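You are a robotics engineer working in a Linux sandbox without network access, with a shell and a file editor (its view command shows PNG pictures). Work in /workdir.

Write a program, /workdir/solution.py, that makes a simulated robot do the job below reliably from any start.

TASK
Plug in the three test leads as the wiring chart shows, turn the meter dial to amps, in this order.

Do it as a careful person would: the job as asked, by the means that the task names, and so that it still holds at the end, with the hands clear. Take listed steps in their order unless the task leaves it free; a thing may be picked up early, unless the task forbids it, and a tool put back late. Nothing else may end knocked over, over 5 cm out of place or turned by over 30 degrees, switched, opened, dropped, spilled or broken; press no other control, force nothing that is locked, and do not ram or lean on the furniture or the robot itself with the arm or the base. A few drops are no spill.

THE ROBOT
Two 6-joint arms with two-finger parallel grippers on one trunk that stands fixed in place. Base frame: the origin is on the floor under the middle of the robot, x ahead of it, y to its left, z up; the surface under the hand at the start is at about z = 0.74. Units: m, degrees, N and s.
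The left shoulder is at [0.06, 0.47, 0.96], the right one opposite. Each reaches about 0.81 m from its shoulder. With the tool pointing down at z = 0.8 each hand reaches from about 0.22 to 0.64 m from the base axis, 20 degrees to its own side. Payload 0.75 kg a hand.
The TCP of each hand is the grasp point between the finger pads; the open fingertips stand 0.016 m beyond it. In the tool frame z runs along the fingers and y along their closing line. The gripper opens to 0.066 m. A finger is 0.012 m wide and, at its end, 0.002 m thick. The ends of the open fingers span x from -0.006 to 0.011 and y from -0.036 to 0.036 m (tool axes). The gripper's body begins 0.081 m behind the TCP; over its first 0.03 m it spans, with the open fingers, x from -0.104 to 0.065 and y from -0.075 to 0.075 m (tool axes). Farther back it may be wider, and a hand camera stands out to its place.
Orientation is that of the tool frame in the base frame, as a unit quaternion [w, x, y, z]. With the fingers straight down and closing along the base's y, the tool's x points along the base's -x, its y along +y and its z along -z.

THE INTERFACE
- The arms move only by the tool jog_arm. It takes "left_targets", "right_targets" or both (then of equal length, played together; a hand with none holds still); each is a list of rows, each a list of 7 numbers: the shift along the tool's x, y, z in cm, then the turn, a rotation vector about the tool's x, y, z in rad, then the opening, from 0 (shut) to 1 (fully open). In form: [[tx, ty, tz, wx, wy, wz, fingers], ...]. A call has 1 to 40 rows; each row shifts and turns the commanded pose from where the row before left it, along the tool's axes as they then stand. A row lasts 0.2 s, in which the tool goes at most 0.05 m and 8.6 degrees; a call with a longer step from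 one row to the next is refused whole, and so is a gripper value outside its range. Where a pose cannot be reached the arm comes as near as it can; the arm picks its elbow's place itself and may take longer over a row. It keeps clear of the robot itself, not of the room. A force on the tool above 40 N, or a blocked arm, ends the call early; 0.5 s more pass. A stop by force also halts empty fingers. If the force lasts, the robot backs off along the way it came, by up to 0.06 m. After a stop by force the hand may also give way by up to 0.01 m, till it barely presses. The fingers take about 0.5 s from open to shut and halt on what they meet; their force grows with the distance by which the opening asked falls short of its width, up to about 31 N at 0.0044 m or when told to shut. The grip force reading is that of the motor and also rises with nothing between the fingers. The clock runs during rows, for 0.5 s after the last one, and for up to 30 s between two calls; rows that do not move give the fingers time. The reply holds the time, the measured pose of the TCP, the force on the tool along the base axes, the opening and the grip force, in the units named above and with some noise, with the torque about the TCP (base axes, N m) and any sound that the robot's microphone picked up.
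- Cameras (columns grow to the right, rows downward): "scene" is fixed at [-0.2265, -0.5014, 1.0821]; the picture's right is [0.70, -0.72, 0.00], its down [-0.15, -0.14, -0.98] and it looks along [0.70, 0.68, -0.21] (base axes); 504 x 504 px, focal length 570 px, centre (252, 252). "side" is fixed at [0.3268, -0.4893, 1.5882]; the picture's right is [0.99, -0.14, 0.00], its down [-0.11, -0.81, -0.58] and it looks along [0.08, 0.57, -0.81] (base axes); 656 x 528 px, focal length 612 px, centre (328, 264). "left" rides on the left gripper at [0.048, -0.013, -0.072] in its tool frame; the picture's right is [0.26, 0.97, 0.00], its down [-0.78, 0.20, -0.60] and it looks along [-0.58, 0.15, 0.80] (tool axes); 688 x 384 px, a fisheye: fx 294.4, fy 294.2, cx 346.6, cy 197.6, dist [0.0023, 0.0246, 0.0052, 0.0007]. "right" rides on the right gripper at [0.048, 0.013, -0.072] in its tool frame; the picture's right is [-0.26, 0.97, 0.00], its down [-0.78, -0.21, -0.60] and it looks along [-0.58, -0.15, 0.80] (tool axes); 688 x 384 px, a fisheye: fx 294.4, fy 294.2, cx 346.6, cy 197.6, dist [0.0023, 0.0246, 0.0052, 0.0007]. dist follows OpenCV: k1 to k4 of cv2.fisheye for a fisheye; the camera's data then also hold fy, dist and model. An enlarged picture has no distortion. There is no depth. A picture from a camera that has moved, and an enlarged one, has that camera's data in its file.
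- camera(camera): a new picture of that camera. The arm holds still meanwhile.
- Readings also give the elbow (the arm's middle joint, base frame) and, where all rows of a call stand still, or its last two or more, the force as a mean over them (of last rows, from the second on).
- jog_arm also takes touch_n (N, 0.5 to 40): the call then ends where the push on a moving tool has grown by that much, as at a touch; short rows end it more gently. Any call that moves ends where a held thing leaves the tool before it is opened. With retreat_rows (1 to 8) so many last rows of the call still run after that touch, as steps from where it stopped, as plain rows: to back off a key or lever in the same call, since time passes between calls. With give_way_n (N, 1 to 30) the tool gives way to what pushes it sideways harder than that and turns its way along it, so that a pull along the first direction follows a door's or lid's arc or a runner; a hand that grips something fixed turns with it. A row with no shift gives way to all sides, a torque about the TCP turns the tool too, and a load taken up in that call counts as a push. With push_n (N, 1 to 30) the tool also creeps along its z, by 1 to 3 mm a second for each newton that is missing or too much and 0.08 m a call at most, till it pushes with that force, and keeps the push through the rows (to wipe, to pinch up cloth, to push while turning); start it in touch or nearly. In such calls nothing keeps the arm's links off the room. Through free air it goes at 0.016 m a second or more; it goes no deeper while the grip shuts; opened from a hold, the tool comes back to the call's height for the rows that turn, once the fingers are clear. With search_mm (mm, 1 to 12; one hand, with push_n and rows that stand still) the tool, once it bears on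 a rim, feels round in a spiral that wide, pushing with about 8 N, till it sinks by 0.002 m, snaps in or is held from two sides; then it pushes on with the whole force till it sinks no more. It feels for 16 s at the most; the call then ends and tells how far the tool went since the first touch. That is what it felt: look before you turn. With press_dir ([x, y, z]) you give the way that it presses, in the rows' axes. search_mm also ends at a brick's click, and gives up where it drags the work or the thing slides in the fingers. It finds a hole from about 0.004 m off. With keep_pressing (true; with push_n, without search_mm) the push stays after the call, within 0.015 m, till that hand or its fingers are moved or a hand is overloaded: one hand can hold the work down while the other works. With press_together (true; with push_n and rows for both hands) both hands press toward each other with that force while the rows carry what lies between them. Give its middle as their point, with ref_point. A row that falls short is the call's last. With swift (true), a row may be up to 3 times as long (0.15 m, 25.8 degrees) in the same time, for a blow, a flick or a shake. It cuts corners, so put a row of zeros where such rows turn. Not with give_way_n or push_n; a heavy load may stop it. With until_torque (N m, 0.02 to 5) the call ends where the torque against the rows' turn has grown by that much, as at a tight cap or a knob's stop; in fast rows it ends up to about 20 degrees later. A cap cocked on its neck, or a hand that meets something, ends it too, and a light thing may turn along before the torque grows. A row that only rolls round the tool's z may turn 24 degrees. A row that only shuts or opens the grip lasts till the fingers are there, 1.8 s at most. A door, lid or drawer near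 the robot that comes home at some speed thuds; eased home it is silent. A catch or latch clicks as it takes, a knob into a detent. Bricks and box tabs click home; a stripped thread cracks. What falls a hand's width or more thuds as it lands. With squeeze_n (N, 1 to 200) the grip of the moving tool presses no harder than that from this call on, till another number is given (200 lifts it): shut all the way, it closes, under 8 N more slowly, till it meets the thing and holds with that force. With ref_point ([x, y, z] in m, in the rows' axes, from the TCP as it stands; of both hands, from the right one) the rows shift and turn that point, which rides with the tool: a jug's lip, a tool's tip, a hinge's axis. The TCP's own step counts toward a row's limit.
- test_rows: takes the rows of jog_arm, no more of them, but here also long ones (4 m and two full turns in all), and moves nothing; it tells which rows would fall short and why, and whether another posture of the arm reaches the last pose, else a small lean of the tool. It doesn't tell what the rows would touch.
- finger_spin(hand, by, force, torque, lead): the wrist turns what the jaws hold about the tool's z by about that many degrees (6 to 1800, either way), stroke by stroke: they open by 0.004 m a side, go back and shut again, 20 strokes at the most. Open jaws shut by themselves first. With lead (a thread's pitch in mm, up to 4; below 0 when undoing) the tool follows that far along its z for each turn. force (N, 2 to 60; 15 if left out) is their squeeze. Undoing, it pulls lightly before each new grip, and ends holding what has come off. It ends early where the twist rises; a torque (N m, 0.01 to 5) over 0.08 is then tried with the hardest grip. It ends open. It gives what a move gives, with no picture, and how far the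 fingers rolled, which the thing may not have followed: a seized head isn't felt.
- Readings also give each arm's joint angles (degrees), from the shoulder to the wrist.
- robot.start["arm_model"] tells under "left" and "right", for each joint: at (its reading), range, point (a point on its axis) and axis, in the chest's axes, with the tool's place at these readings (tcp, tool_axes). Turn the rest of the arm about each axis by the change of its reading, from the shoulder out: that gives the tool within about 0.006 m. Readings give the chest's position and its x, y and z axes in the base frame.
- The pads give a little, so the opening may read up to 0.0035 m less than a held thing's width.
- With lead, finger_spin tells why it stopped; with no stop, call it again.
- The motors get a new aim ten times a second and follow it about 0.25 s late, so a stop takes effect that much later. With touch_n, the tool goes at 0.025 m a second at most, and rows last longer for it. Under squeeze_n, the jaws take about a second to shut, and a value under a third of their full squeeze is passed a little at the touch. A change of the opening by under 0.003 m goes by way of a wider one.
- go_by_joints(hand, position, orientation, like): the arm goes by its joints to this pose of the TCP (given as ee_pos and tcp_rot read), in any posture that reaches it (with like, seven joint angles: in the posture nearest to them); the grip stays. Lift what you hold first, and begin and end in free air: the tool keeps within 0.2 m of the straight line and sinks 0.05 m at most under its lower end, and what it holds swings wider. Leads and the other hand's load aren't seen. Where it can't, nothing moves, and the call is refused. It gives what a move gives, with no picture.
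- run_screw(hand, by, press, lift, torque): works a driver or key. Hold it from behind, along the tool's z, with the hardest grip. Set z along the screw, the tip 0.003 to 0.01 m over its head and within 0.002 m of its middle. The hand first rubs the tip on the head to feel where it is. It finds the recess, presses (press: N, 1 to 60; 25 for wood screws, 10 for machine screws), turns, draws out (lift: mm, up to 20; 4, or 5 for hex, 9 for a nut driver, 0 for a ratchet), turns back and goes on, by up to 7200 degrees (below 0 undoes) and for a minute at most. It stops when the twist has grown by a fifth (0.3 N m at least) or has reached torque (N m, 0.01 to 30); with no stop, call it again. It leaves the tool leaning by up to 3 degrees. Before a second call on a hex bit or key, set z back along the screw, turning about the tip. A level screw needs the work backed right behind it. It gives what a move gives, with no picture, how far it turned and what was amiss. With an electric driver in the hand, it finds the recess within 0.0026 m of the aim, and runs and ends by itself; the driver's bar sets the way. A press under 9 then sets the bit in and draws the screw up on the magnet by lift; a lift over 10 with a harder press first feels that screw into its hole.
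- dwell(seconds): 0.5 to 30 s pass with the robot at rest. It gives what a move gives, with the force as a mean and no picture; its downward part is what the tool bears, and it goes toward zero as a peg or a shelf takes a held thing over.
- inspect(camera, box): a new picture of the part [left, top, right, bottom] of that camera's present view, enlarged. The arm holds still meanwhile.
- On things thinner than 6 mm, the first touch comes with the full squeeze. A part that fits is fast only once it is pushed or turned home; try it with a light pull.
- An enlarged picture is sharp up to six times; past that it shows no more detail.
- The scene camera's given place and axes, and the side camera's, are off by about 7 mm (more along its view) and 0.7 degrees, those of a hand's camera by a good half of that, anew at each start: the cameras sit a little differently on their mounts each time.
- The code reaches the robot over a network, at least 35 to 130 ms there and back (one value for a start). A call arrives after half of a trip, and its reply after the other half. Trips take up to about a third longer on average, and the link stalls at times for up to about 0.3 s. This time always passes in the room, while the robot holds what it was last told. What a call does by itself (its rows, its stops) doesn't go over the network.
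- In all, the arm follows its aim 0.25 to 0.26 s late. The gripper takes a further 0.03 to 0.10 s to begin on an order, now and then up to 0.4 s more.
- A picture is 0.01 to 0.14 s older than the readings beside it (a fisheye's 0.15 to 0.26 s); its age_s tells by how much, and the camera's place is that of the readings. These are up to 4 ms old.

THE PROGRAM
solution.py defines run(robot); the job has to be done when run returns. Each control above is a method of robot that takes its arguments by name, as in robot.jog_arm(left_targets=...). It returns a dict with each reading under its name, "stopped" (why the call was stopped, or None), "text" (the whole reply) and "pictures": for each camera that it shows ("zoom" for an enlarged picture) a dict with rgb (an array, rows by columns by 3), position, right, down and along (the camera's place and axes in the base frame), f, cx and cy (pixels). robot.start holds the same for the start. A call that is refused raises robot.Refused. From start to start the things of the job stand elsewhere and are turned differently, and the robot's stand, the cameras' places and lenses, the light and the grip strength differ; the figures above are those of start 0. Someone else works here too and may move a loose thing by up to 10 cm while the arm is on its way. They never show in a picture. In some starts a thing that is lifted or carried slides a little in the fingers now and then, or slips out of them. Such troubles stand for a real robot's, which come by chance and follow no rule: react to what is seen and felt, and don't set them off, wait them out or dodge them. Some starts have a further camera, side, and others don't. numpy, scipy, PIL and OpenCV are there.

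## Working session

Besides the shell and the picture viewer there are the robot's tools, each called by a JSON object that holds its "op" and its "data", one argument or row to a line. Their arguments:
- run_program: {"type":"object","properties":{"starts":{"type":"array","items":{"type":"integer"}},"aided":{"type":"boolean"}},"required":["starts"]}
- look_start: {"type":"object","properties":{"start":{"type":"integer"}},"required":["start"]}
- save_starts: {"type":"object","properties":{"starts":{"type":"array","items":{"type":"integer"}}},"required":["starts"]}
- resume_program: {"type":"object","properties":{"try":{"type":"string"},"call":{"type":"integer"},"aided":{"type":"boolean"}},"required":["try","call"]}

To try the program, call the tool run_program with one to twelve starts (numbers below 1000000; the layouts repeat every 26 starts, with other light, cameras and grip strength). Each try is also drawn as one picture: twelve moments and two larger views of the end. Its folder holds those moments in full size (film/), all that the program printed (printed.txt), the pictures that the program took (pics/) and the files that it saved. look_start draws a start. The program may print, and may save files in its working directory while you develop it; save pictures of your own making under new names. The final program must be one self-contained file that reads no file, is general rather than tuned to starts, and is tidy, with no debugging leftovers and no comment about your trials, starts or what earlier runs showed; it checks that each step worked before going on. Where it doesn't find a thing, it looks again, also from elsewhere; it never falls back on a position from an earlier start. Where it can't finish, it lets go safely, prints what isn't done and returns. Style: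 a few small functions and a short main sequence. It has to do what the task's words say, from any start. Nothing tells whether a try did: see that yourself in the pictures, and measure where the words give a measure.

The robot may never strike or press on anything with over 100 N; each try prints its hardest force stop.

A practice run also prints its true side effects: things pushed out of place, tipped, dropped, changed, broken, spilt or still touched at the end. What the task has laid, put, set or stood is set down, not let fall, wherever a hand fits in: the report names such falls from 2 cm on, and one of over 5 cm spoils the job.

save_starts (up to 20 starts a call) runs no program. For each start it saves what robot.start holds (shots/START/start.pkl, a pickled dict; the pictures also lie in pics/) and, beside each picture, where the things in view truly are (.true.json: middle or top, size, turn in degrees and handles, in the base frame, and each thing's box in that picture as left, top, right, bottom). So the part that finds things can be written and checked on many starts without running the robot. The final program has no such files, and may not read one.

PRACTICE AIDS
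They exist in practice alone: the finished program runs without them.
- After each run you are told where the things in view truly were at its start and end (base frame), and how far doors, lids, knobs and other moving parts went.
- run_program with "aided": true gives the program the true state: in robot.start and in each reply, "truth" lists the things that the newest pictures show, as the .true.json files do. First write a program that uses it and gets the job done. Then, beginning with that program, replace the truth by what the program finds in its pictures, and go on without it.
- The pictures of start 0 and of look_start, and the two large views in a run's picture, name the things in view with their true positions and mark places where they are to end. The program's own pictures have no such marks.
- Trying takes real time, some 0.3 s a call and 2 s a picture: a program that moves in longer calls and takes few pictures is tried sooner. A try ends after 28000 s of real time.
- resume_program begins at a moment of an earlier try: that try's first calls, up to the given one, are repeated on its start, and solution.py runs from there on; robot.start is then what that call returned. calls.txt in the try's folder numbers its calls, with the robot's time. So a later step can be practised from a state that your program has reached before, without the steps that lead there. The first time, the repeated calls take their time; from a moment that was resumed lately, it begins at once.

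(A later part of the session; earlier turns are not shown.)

```bash
cd /workdir && ls && wc -l src/* && cat tools/build.sh && cat src/dbg.py
```

```text
dev
pics
runs
shots
solution.py
src
start0
tools
v
   36 src/dbg.py
   67 src/p1_geom.py
  154 src/p2_arm.py
  174 src/p3_vision.py
  113 src/p4_bench.py
  298 src/p5_job.py
   29 src/x1.py
   13 src/x2.py
   70 src/x3.py
  954 total
cd /workdir; cat src/p[0-9]*.py src/dbg.py $@ > solution.py; python3 -c "import ast;ast.parse(open('solution.py').read())"

# ================================================================ development aids
import builtins, pickle, time, traceback
np.set_printoptions(precision=1, suppress=True, linewidth=200)
LOG = []; SPY = []
def say(*a):
    with open("out.txt", "a") as f: builtins.print(*a, file=f)
def note(**k): LOG[-1].update({a: np.array(b) if isinstance(b, np.ndarray) else b for a, b in k.items()})
def brief(T): return "(%d %d %d|%d)" % (*place(T).round(), heading(T[:, 0]))
def mark(bench, hands):
    say("MARK", SPY[0].n, 't', SPY[0].last['time'])
    pickle.dump((bench.__dict__, [{k: v for k, v in h.__dict__.items() if k not in ('robot', 'bench', 'other')} for h in hands]), open(f'state{SPY[0].n}.pkl', 'wb'))
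class Spy:
    def __init__(s, robot):
        s.r = robot; s.Refused = robot.Refused; s.n = 0; s.t0 = time.time(); SPY.append(s)
        s.start = s.last = robot.start if 'time' in robot.start else robot.dwell(seconds=0.5)
    def __getattr__(s, name):
        def call(**k):
            r = getattr(s.r, name)(**k); s.n += 1
            if 'time' in r:
                s.last = r; d = 'left' if 'left_targets' in k else 'right'
                extra = [l for l in r['text'].split('\n') if l and not l.startswith(('time:', 'left_', 'right_', 'chest', 'left joints', 'right joints'))]
                say(f"   #{s.n} {d[0]}{len(k.get(d+'_targets',[]))} t={r['time']} rt={time.time()-s.t0:.0f} p={np.multiply(r[d+'_ee_pos'],1000)} q={np.delete(r[d+'_joint angles'],2).round().astype(int)} F={np.array(r[d+'_wrist_force'])} w={r[d+'_width']*1000:.1f}")
                if extra or r['stopped']: say(f"EVENT #{s.n}", r['stopped'] or '', extra)
            for key, p in r.get('pictures', {}).items():
                q = dict(p); q['rgb'] = None
                LOG.append(dict(n=s.n, key=key, args=k, pic=q, truth=r.get('truth'), state={a: b for a, b in s.last.items() if a not in ('pictures', 'text', 'truth')}))
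                say(f"   #{s.n} pic")
            return r
        return call
_run = run
def run(robot):
    try: _run(Spy(robot))
    except Exception: say("CRASH", traceback.format_exc()[-700:])
    finally:
        say("END t", SPY[0].last['time'], "rt", round(time.time() - SPY[0].t0)); pickle.dump(LOG, open('log.pkl', 'wb'))
```

```bash
cd /workdir && cat src/p1_geom.py src/p2_arm.py
```

```text
"""Plug in the three test leads as the wiring chart shows, then turn the meter's dial to amps.

Lengths are in mm and angles in degrees. A pose is a 4 x 4 matrix in the base frame.
"""
import collections
import itertools

import cv2
import numpy as np
from numpy.linalg import inv, norm
from scipy.spatial.transform import Rotation

# ---------------------------------------------------------------- geometry


def shift(x=0.0, y=0.0, z=0.0):
    pose = np.eye(4)
    pose[:3, 3] = x, y, z
    return pose


def turn(x=0.0, y=0.0, z=0.0):
    """The pose that turns by this rotation vector."""
    pose = np.eye(4)
    pose[:3, :3] = cv2.Rodrigues(np.radians([x, y, z]))[0]
    return pose


def place(pose):
    return pose[:3, 3]


def tilted(pose, rotation):
    """The pose turned on the spot."""
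    pose = pose.copy()
    pose[:3, :3] = rotation @ pose[:3, :3]
    return pose


def raised(pose, height):
    return shift(z=max(0, height - pose[2, 3])) @ pose


def distance(first, second):
    return norm(place(first) - place(second))


def carry(pose, points):
    return np.asarray(points, float) @ pose[:3, :3].T + pose[:3, 3]


def rotation_vector(pose):
    return Rotation.from_matrix(pose[:3, :3]).as_rotvec(degrees=True)


def heading(vector):
    return np.degrees(np.arctan2(vector[1], vector[0]))


def grid(*ranges):
    return np.array(list(itertools.product(*ranges)), float)


class Trouble(Exception):
    """A step didn't work."""


# ---------------------------------------------------------------- the arms

UPPER_ARM, FOREARM, HAND, ELBOW_BEND = 305.8, 300.0, 199.8, 11.23
JOINT_RANGE = np.array([[-60, -100, 20, -173, 6, -173], [120, 68.5, 175, 173, 124, 173]])
JOINT_RESERVE = np.array([5, 5, 20, 14, 10, 14])
FRICTION_LAG = np.array([[-0.15, -1.5, -0.4, -0.3, -0.3, -0.3], [0.15, 0.7, 0.4, 0.3, 0.3, 0.3]])
FULL_OPENING = 66.0


class Arm:
    """One arm, commanded joint by joint so that each joint's friction can be allowed for."""

    def __init__(self, robot, side):
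        self.robot, self.side = robot, side
        self.sign = 1 if side == "right" else -1
        self.shoulder = np.array([60.0, -470.0 * self.sign, 960.0])
        self.lag = FRICTION_LAG.copy()  # command minus joint, while it moves backwards and forwards
        self.way = np.zeros(6)  # the way in which each joint moved last
        self.tilt = np.eye(3)  # the hand's true attitude against its reading
        self.read(robot.start)
        self.command, self.opening = self.joints, self.width

    def forward(self, joints, as_read=False):
        waist, shoulder, elbow, twist, pitch, roll = joints
        pose = (shift(*self.shoulder) @ turn(z=self.sign * waist) @ turn(y=shoulder + ELBOW_BEND)
                @ shift(z=UPPER_ARM) @ turn(y=elbow - ELBOW_BEND - 90) @ shift(x=FOREARM)
                @ turn(x=self.sign * twist) @ turn(y=pitch + 90) @ turn(z=self.sign * roll) @ shift(z=HAND))
        return pose if as_read else tilted(pose, self.tilt)

    def inverse(self, pose):
        pose = tilted(pose, self.tilt.T)
        wrist = place(pose) - HAND * pose[:3, 2] - self.shoulder
        span = np.clip(norm(wrist), 50, UPPER_ARM + FOREARM - 0.01)
        rise = np.degrees(np.arcsin(wrist[2] / norm(wrist)))
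        upper, fore = (np.degrees(np.arccos((a * a + span * span - b * b) / (2 * a * span)))
                       for a, b in ((UPPER_ARM, FOREARM), (FOREARM, UPPER_ARM)))
        shoulder = 90 - rise - upper - ELBOW_BEND
        hand = turn(y=rise - fore) @ turn(z=-heading(wrist)) @ pose
        return np.array([self.sign * heading(wrist), shoulder, fore - rise + 90 - shoulder,
                         self.sign * heading([-hand[2, 2], hand[1, 2]]),
                         np.degrees(np.arccos(np.clip(hand[0, 2], -1, 1))),
                         self.sign * heading([-hand[0, 0], hand[0, 1]])])

    def jacobian(self, joints, held=np.eye(4)):
        """Shift and turn of a held frame for one degree of each joint."""
        pose = self.forward(joints) @ held
        moved = [self.forward(joints + change) @ held for change in np.eye(6) * 0.01]
        spins = [(other[:3, :3] @ pose[:3, :3].T)[[2, 0, 1], [1, 2, 0]] for other in moved]
        return np.c_[[place(other) - place(pose) for other in moved], np.degrees(spins)].T / 0.01

    def slack(self, pose):
        """How far the joints stay from their limits at this pose; below zero if it is out of easy reach."""
        joints = self.inverse(pose)
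        return (np.minimum(joints - JOINT_RANGE[0], JOINT_RANGE[1] - joints) - JOINT_RESERVE).min()

    def level(self, seen, true):
        """Learn the hand's tilt from a known direction; returns the correction for what was seen."""
        fix = turn(*np.degrees(np.cross(seen, true) / norm(seen) / norm(true)))
        fix = shift(*place(self.pose)) @ fix @ shift(*-place(self.pose))
        self.tilt, self.pose = fix[:3, :3] @ self.tilt, fix @ self.pose
        return fix

    def forget_tilt(self):
        self.tilt, self.pose = np.eye(3), tilted(self.pose, self.tilt.T)

    def read(self, reply):
        attitude = Rotation.from_quat(np.roll(reply[self.side + "_tcp_rot"], -1)).as_matrix()
        self.pose = tilted(shift(*np.multiply(reply[self.side + "_ee_pos"], 1000)), self.tilt @ attitude)
        self.joints = self.inverse(self.pose)
        self.force = np.array(reply[self.side + "_wrist_force"])
        self.width = reply[self.side + "_width"] * 1000
        self.words = reply["text"]

    def play(self, commands, rest=1):
        """Send joint commands as rows, with some rows of rest after them."""
        poses = [self.forward(self.command, as_read=True)]
        for command in commands:
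            jump = inv(poses[-1]) @ self.forward(command, as_read=True)
            count = int(max(norm(place(jump)) / 45, norm(rotation_vector(jump)) / 7.5)) + 1
            poses += [self.forward(joints, as_read=True) for joints in np.linspace(self.command, command, count + 1)[1:]]
            self.command = command
        steps = [inv(a) @ b for a, b in zip(poses, poses[1:])] + [np.eye(4)] * rest
        rows = np.array([[*place(step) / 10, *np.radians(rotation_vector(step)), min(self.opening / FULL_OPENING, 1)]
                         for step in steps]).tolist()
        for first in range(0, len(rows), 40):
            reply = self.robot.jog_arm(**{self.side + "_targets": rows[first:first + 40]})
            self.read(reply)
            if reply["stopped"]:
                self.command, self.way = self.joints, np.zeros(6)
                raise Trouble(f"the {self.side} arm was stopped")

    def grip(self, opening):
        self.opening = opening
        self.play([])

    def relax(self):
        """Stop pressing on whatever the hand touches."""
        self.way = np.zeros(6)
        self.play([self.joints + self.lag.mean(0)], rest=0)

    def lead(self):
        """By how much the commands must lead the joints to keep them moving their present way."""
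        return np.where(self.way == 0, self.lag.mean(0), np.where(self.way < 0, *self.lag))

    def line(self, start, goal, step=30):
        """Joints along a straight path of the fingers, while the wrist's joints turn evenly."""
        first, last = self.inverse(start), self.inverse(goal)
        count = int(max(norm(place(goal) - place(start)) / step, norm(last - first) / 7)) + 1
        path = []
        for part in np.linspace(0, 1, count + 1)[1:]:
            joints = first + part * (last - first)
            point = place(start) + part * (place(goal) - place(start))
            slope = self.jacobian(joints)[:3, :3]
            for _ in range(4):
                miss = point - place(self.forward(joints))
                joints[:3] += np.linalg.solve(slope.T @ slope + 0.3 * np.eye(3), slope.T @ miss)
                joints = np.clip(joints, *JOINT_RANGE)
            path.append(joints)
        return path

    def move(self, *goals, step=30):
        """Go through these poses in straight lines, in free air."""
        commands, before = [], self.joints
        for start, goal in zip([self.pose, *goals], goals):
            for joints in self.line(start, goal, step):
                self.way = np.where(abs(joints - before) > 0.1, np.sign(joints - before), self.way)
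                commands.append(joints + self.lead())
                before = joints
        self.play(commands)
        lag = np.clip(self.command - self.joints, FRICTION_LAG - 0.8, FRICTION_LAG + 0.8)
        self.lag = np.where([self.way < 0, self.way > 0], lag, self.lag)
        say("   lag", (self.command - self.joints).round(2).tolist(), "miss", place(self.pose) - place(goals[-1]))  #D

    def nudge(self, held, goal, axis):
        """Bring a held frame close to the goal, most of all across the axis, reversing few joints."""
        pose = self.pose @ held
        weight = np.eye(6) * 0.5
        weight[:3, :3] = 2 * np.eye(3) - 1.3 * np.outer(axis, axis)
        miss = weight @ np.r_[place(goal) - place(pose), rotation_vector(goal @ inv(pose))]
        slope = weight @ self.jacobian(self.joints, held)
        doubt = (0.2 * np.ptp(FRICTION_LAG, axis=0) * norm(slope, axis=0)) ** 2
        choices = [np.linalg.solve(part.T @ part + 0.02 * np.eye(6), part.T @ miss)
                   for part in slope * grid(*[(0, 1)] * 6)[:, None]]
        change = min(choices, key=lambda c: norm(slope @ c - miss) ** 2 + doubt @ (c * self.way < 0))
        turning = (change != 0) & (np.sign(change) != self.way)
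        lead = self.lead()
        self.way = np.where(turning, np.sign(change), self.way)
        self.play([self.command + self.lead() - lead + change], rest=0)

    def strain(self, held):
        """How far the commanded place of a held frame lies beyond where it has got to."""
        return place(self.forward(self.command - self.lead()) @ held) - place(self.pose @ held)
```

```bash
cd /workdir && cat src/p3_vision.py src/p4_bench.py
```

```text
# ---------------------------------------------------------------- what the things look like

GREEN, ORANGE, BRASS, WHITE = (75, 130, 100), (190, 90, 25), (170, 135, 60), (205, 200, 190)
GREY, LIGHT, DARK, BLUE = (62, 62, 64), (140, 145, 130), (35, 34, 32), (75, 90, 105)
COLOURS = {"black": (40, 40, 40), "yellow": (190, 155, 30), "red": (165, 40, 38)}
SOCKETS = {"supply": {"-": (-30, 38), "GND": (0, 38), "+": (30, 38)},
           "jig": {"-": (-20, -42), "+": (20, -42)},
           "meter": {"A": (-26, -68), "COM": (0, -68), "V": (26, -68)}}
CIRCLE = np.array([turn(z=angle)[:3, 0] for angle in range(0, 360, 10)])
BALL = np.vstack([carry(turn(x=angle), CIRCLE[::3]) for angle in range(0, 180, 30)])


def patch(colour, left, right, bottom, top, heights=(0,)):
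    return [(colour, grid((left, right), (bottom, top), heights))]


def disc(colour, x, y, radius, z=0):
    return [(colour, CIRCLE * radius + (x, y, z))]


def cross(colour, x, y):
    return patch(colour, x - 3.8, x + 3.8, y - 0.8, y + 0.8) + patch(colour, x - 0.8, x + 0.8, y - 3.8, y + 3.8)


def sockets(device, colours, line):
    return [part for centre, colour in zip(SOCKETS[device].values(), colours)
            for paint, radius in ((line, 8.55), (colour, 8.15), (line, 3.25), (DARK, 2.7))
            for part in disc(paint, *centre, radius)]


def cone(*rings):
    return np.vstack([carry(shift(x) @ turn(y=90), CIRCLE * radius) for x, radius in rings])


def rounded(corners, radius):
    return (corners[:, None] + BALL * radius).reshape(-1, 3)


# A look is the colour behind a thing, the part of its x-y plane that is compared, and its convex parts.
Look = collections.namedtuple("Look", "ground window parts")
FACES = {
    "supply": Look(GREEN, (-54, 54, 0, 138),
                   patch(LIGHT, -50.5, 50.5, 2, 135) + patch(DARK, -43.7, 43.7, 76, 117)
                   + patch(BLUE, -42.5, 42.5, 123.5, 129.5) + disc(DARK, -24, 63.7, 6.2) + disc(DARK, 24, 63.7, 6.2)
                   + patch(DARK, -33.5, -26.6, 22.5, 25.7) + cross(DARK, 30, 21.8)
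                   + sockets("supply", (DARK, (35, 110, 50), COLOURS["red"]), (100, 105, 100))),
    "jig": Look(GREEN, (-52, 52, -58, 62),
                patch(GREY, -47.5, 47.5, -59, 59, (0, -30)) + patch((20, 80, 30), -31, 31, -8, 37, (2,))
                + patch(LIGHT, -28, -1, 10, 33, (4,)) + patch(BRASS, -42, 42, -5, 3, (4, 8))
                + patch(LIGHT, -37, 37, 49, 55.4) + patch(WHITE, -40.7, -33.8, -40.8, -37.5) + cross(WHITE, 36.9, -41.4)
                + sockets("jig", (DARK, COLOURS["red"]), LIGHT)),
    "meter": Look(GREEN, (-50, 50, -90, 92),
                  patch(ORANGE, -47, 47, -91, 91, (-4, -36)) + patch(GREY, -41, 41, -85, 85)
                  + patch(LIGHT, -32.8, 32.8, 39.1, 71.3) + patch(LIGHT, -32.5, -1, 74.8, 81)
                  + sockets("meter", (COLOURS["red"], DARK, COLOURS["red"]), LIGHT)),
}
PLUGS = {name: Look(GREEN, (-37, 38, -13, 13),
                    [(LIGHT, cone((15, 1.7), (29, 1.7), (31, 0.8))), (colour, cone((-45, 1.8), (-27, 1.8))),
                     (colour, cone((-27, 2.7), (-15, 4.4))), (colour, rounded(grid((-13, 13), (-4, 4), (-4, 4)), 2))])
         for name, colour in COLOURS.items()}
DIAL = Look(DARK, (-19, 19, -12, 12), patch(WHITE, 5, 18, -1.5, 1.5))
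SOCKET_ROWS = {"supply": (-46, 46, 14, 74), "jig": (-46, 46, -56, -28), "meter": (-46, 46, -89, -56)}


def fingertips(opening):
    """The look of the fingers, from the middle between their ends."""
    half = opening / 2
    finger = np.vstack([grid((-5, 5), (half, half + 1.5), [0]), grid((-15, 15), (half, half + 11.5), [-40])])
    return Look(GREEN, (-20, 12, -half - 14, half + 14), [(DARK, finger), (DARK, finger * (1, -1, 1))])


# ---------------------------------------------------------------- seeing


def blur(image, sigma):
    return cv2.GaussianBlur(image, (0, 0), sigma)


def tones(rgb):
    """Brightness and two hues, on a scale on which shadows and colour casts are mere offsets."""
    return cv2.transform(np.log(np.float32(rgb) + 6), np.float32([[0.17, 0.17, 0.17], [1, -1, 0], [0, 0.6, -0.6]]))


def texture(rgb):
    """A picture's edges, all brought to the same contrast."""
    tone = tones(rgb)
    band = blur(tone, 1.0) - blur(tone, 3.5)
    return band / np.sqrt(blur(np.einsum("ijk,ijk->ij", band, band), 5) + 0.03 ** 2)[..., None]


class View:
    """An enlarged picture, in which things are found by comparing it with drawings of them."""

    def __init__(self, picture):
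        self.rgb = np.ascontiguousarray(picture["rgb"])
        self.pose = shift(*np.multiply(picture["position"], 1000))
        self.pose[:3, :3] = np.transpose([picture[axis] for axis in ("right", "down", "along")])
        self.lens = np.array([[picture["f"], 0, picture["cx"]], [0, picture["f"], picture["cy"]], [0, 0, 1]])
        self.softened = [self.rgb] + [blur(self.rgb, 0.8 * 2 ** level) for level in range(4)]

    def flatten(self, pose, window, cell):
        """The texture seen in a window of the pose's x-y plane, and which cells are in the picture."""
        left, right, bottom, top = window
        seen = inv(self.pose) @ pose
        warp = self.lens @ seen[:3, [0, 1, 3]] @ [[cell, 0, left], [0, cell, bottom], [0, 0, 1]]
        level = int(np.clip(np.log2(cell * self.lens[0, 0] / norm(place(seen))) - 0.3, 0, 4))
        size = int((right - left) / cell), int((top - bottom) / cell)
        flags = cv2.WARP_INVERSE_MAP | cv2.INTER_LINEAR
        image = cv2.warpPerspective(self.softened[level], warp, size, flags=flags, borderMode=cv2.BORDER_REPLICATE)
        inside = cv2.warpPerspective(np.ones(self.rgb.shape[:2], np.uint8), warp, size, flags=flags)
        inside = cv2.erode(inside, np.ones((5, 5), np.uint8))
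        return texture(image) * inside[..., None], inside

    def draw(self, look, pose, cell):
        """The texture that flatten would give if the thing stood at this pose."""
        left, right, bottom, top = look.window
        size = int((right - left) / cell), int((top - bottom) / cell)
        eye = place(inv(pose) @ self.pose)
        image = np.full((size[1] * 6, size[0] * 6, 3), look.ground, np.uint8)
        for colour, points in look.parts:
            flat = eye[:2] + (points - eye)[:, :2] * eye[2] / (eye[2] - points[:, 2:])
            corners = ((flat - (left, bottom)) / cell * 6 + 2.5) * 16
            cv2.fillConvexPoly(image, cv2.convexHull(np.int32(corners)), colour, shift=4)
        return texture(cv2.resize(image, size, interpolation=cv2.INTER_AREA))

    def search(self, look, guesses, reach, cell, count=1):
        """The best few places for the thing, with each guess slid about in its own x-y plane."""
        hits, steps = [], int(reach / cell)
        window = np.add(look.window, np.array([-1, 1, -1, 1]) * steps * cell)
        for guess in guesses:
            drawing = self.draw(look, guess, cell)
            match = cv2.matchTemplate(self.flatten(guess, window, cell)[0], drawing, cv2.TM_CCORR) / norm(drawing) ** 2
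            for _ in range(count):
                _, score, _, spot = cv2.minMaxLoc(match)
                hits.append((score, guess @ shift(*(np.array(spot) - steps) * cell)))
                cv2.circle(match, spot, 12, -1, -1)
        best = []
        for score, pose in sorted(hits, key=lambda hit: -hit[0]):
            if len(best) < count and all(norm(carry(pose, (20, 0, 0)) - carry(other, (20, 0, 0))) > 20 for other in best):
                best.append(pose)
        return best

    def align(self, look, guess, cells, doubt=(20, 20, 20, 5, 5, 10)):
        """Refine a pose from coarse cells to fine ones; returns how well it fits (up to 1) and the pose."""
        pose, stiffness = guess, 3 / np.square(doubt)
        for cell in cells:
            for step in range(9):
                if step % 3 == 0:
                    drawing = self.draw(look, pose, cell)
                    energy = np.einsum("ijk,ijk->ij", drawing, drawing)
                    rows, columns = np.nonzero(blur(energy, 1.5) > 0.1)
                    points = np.c_[columns * cell + look.window[0], rows * cell + look.window[2], 0 * rows]
                    rays = points - place(inv(pose) @ self.pose)
                    along_y, along_x = (slope[rows, columns] / cell for slope in np.gradient(drawing, axis=(0, 1)))
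                    along_z = -(along_x * rays[:, :1] + along_y * rays[:, 1:2]) / rays[:, 2:]
                    slides = np.stack([along_x, along_y, along_z], -1)
                    slopes = np.concatenate([slides, np.radians(np.cross(points[:, None], slides))], -1).reshape(-1, 6)
                image, inside = self.flatten(pose, look.window, cell)
                both, own = (blur(np.einsum("ijk,ijk->ij", image, other), 3) for other in (drawing, image))
                likeness = np.clip(both / np.sqrt((own + 0.05) * (blur(energy, 3) + 0.05)), 0, 1)
                weighted = slopes.T * np.repeat((likeness ** 4 * inside)[rows, columns], 3)
                drift = inv(guess) @ pose
                pull = stiffness * np.r_[place(drift), rotation_vector(drift)]
                change = np.linalg.solve(weighted @ slopes + np.diag(stiffness),
                                         weighted @ (drawing - image)[rows, columns].ravel() - pull)
                pose = pose @ shift(*change[:3]) @ turn(*change[3:])
        return (likeness * energy).sum() / (energy * (0.5 + 0.5 * inside)).sum(), pose

    def ground(self, height):
        """Where the middle of the picture meets this height."""
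        ray = self.pose[:3, :3] @ inv(self.lens) @ [self.rgb.shape[1] / 2, self.rgb.shape[0] / 2, 1]
        return place(self.pose) + ray * (height - self.pose[2, 3]) / ray[2]


# ---------------------------------------------------------------- the bench, and how to reach things on it

TABLE = 740.0
UP = np.array([0.0, 0.0, 1.0])
BODIES = {"supply": ((-52, 0, -180), (52, 140, 0)), "jig": ((-48, -60, -30), (48, 60, 2)),
          "meter": ((-47, -91, -36), (47, 91, 2))}
STAND = ((-500, -420, 0), (166, 420, 825))
DIAL_TOP = shift(0, -12, 17)
PIN_TIP, PIN_LENGTH = shift(31), 16
HAND_POINTS = np.vstack(
    [grid((-x, x), (-y, y), [z]) for x, y, z in ((6, 11, 14), (11, 16, 0), (16, 20, -15), (21, 27, -30), (28, 37, -52))]
    + [grid((-20, 5, 30), range(-75, 76, 15), (-78, -103)), grid((40, 64), (-26, -9, 9, 26), (-73, -100)),
       grid((-108, -75, -45), (-21, 21), (-98, -130)), grid((-35, 35), (-35, 35), (-150, -200, -240))])
HAND_MARGINS = 0.06 * norm(HAND_POINTS - (0, 0, 14), axis=1)

Plug = collections.namedtuple("Plug", "score colour pose")


def grasp(lean, side=0, flip=0):
    """The tool's pose on a plug whose pin points along x: it leans over the cable, so that its camera sees the pin."""
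    return shift(-5) @ turn(z=flip) @ turn(x=side) @ turn(y=-lean) @ turn(x=180) @ shift(z=-10 - abs(lean) / 12)


def above(tool, plug, height):
    """The tool drawn back from a lying plug, which stays in sight between the fingers."""
    upward = tool[:3, :3].T @ plug[:3, 2]
    back = np.array([max(upward[0], 0.15), 0, upward[2]])
    return tool @ shift(*back * height / norm(back))


class Bench:
    """Where the devices and the loose plugs were last seen, and which sockets are filled."""

    def __init__(self):
        self.faces, self.plugs, self.filled = {}, [], set()

    def socket(self, device, name, bearing=0):
        """The frame of a socket's mouth, with x into the hole and z towards the hand."""
        return self.faces[device] @ shift(*SOCKETS[device][name]) @ turn(z=bearing) @ turn(y=90)

    def clearance(self, tool):
        boxes = [(np.eye(4), STAND)] + [(face, BODIES[device]) for device, face in self.faces.items()]
        boxes += [(self.socket(*socket), ((-65, -6, -6), (0, 6, 6))) for socket in self.filled]
        gaps = []
        for pose, (low, high) in boxes:
            points = carry(inv(pose) @ tool, HAND_POINTS)
            outside = np.maximum(low - points, points - high)
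            gaps.append(norm(np.maximum(outside, 0), axis=1) + np.minimum(outside.max(1), 0) - HAND_MARGINS)
        return np.min(gaps)

    def ease(self, arm, tool, *approach):
        """Above zero if the arm can work at this pose, and the higher the more room it has."""
        slack = arm.slack(tool)
        return slack if slack < 0 else min(15, 2 * slack, *map(self.clearance, (tool, *approach)))

    def ease_of_picking(self, arm, plug, hold):
        return self.ease(arm, plug @ hold, *(above(plug @ hold, plug, height) for height in (40, 80)))

    def best_bearing(self, arm, socket, hold):
        """From which side of a socket the hand works best; returns the merit and the bearing."""
        middle, span = (90, 30) if socket[0] == "supply" else (-90, 100)
        options = [(-np.inf, middle)]
        for offset in range(-span, span + 1, 10):
            seated = self.socket(*socket, middle + offset) @ shift(PIN_LENGTH) @ inv(PIN_TIP)
            ease = min(self.ease(arm, seated @ hold), self.ease(arm, seated @ shift(-50, 0, 15) @ hold) + 5)
            if ease > 0:
                options.append((ease - 7 * abs(offset) / span, middle + offset))
        return max(options)

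    def plan_plugging(self, arms, plug, socket):
        """An arm and a hold with which the plug can be both picked up and pushed in, if there are any."""
        options = []
        for arm, lean in itertools.product(arms, (40, 33, 26)):
            merit = self.best_bearing(arm, socket, grasp(lean))[0] + 0.6 * lean
            for side in (0, -7, 7, -14, 14):
                ease = self.ease_of_picking(arm, plug, grasp(lean, side))
                if ease > 0 and np.isfinite(merit):
                    options.append((merit + ease - 0.6 * abs(side), arm, grasp(lean, side)))
        return max(options, key=lambda option: option[0])[1:] if options else None

    def free_spots(self, plug, anchor):
        """Poses on the clear part of the table, the handiest first."""
        front = min(self.socket(device, name)[0, 3] for device in SOCKETS for name in SOCKETS[device])
        right, left = self.faces["meter"][1, 3] - 90, self.faces["supply"][1, 3] + 100
        others = [other.pose for other in self.plugs if distance(other.pose, plug) > 20]
        spots = []
        for x, y, swing in grid(np.arange(290, max(front - 60, 330), 25), np.arange(right, left, 25), range(-180, 180, 15)):
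            spot = shift(x, y, TABLE + 6) @ turn(z=heading(plug[:, 0]) + swing)
            crowding = max([0] + [70 - distance(spot, other) for other in others])
            if anchor is None or 110 < distance(spot, anchor) < 340:
                spots.append((distance(spot, plug) / 25 + abs(swing) / 6 + crowding / 2, spot))
        return sorted(spots, key=lambda spot: spot[0])

    def plan_shifting(self, arms, plug, socket, anchor):
        """An arm, a hold and a spot for laying a plug where it can be taken up properly."""
        able = [arm for arm in arms if np.isfinite(self.best_bearing(arm, socket, grasp(40))[0])]
        handy = list(itertools.islice(((cost, spot) for cost, spot in self.free_spots(plug, anchor)
                                       if any(arm.slack(spot @ grasp(40)) > 8 and self.clearance(spot @ grasp(40)) > 25
                                              for arm in able)), 150))
        holds = [(self.ease_of_picking(arm, plug, grasp(*how)), abs(how[1]), arm, grasp(*how))
                 for arm in arms for how in grid(range(-26, 41, 13), range(-33, 34, 11), (0, 180))]
        holds = sorted((hold for hold in holds if hold[0] > 0), key=lambda hold: 0.4 * hold[1] - hold[0])
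        options = []
        for ease, side, arm, hold in holds[:40]:
            for cost, spot in handy:
                if self.ease(arm, spot @ hold) > 4:
                    options.append((ease - 0.4 * side - cost, arm, hold, spot))
                    break
        if not options:
            raise Trouble("a plug lies out of reach")
        return max(options, key=lambda option: option[0])[1:]
```

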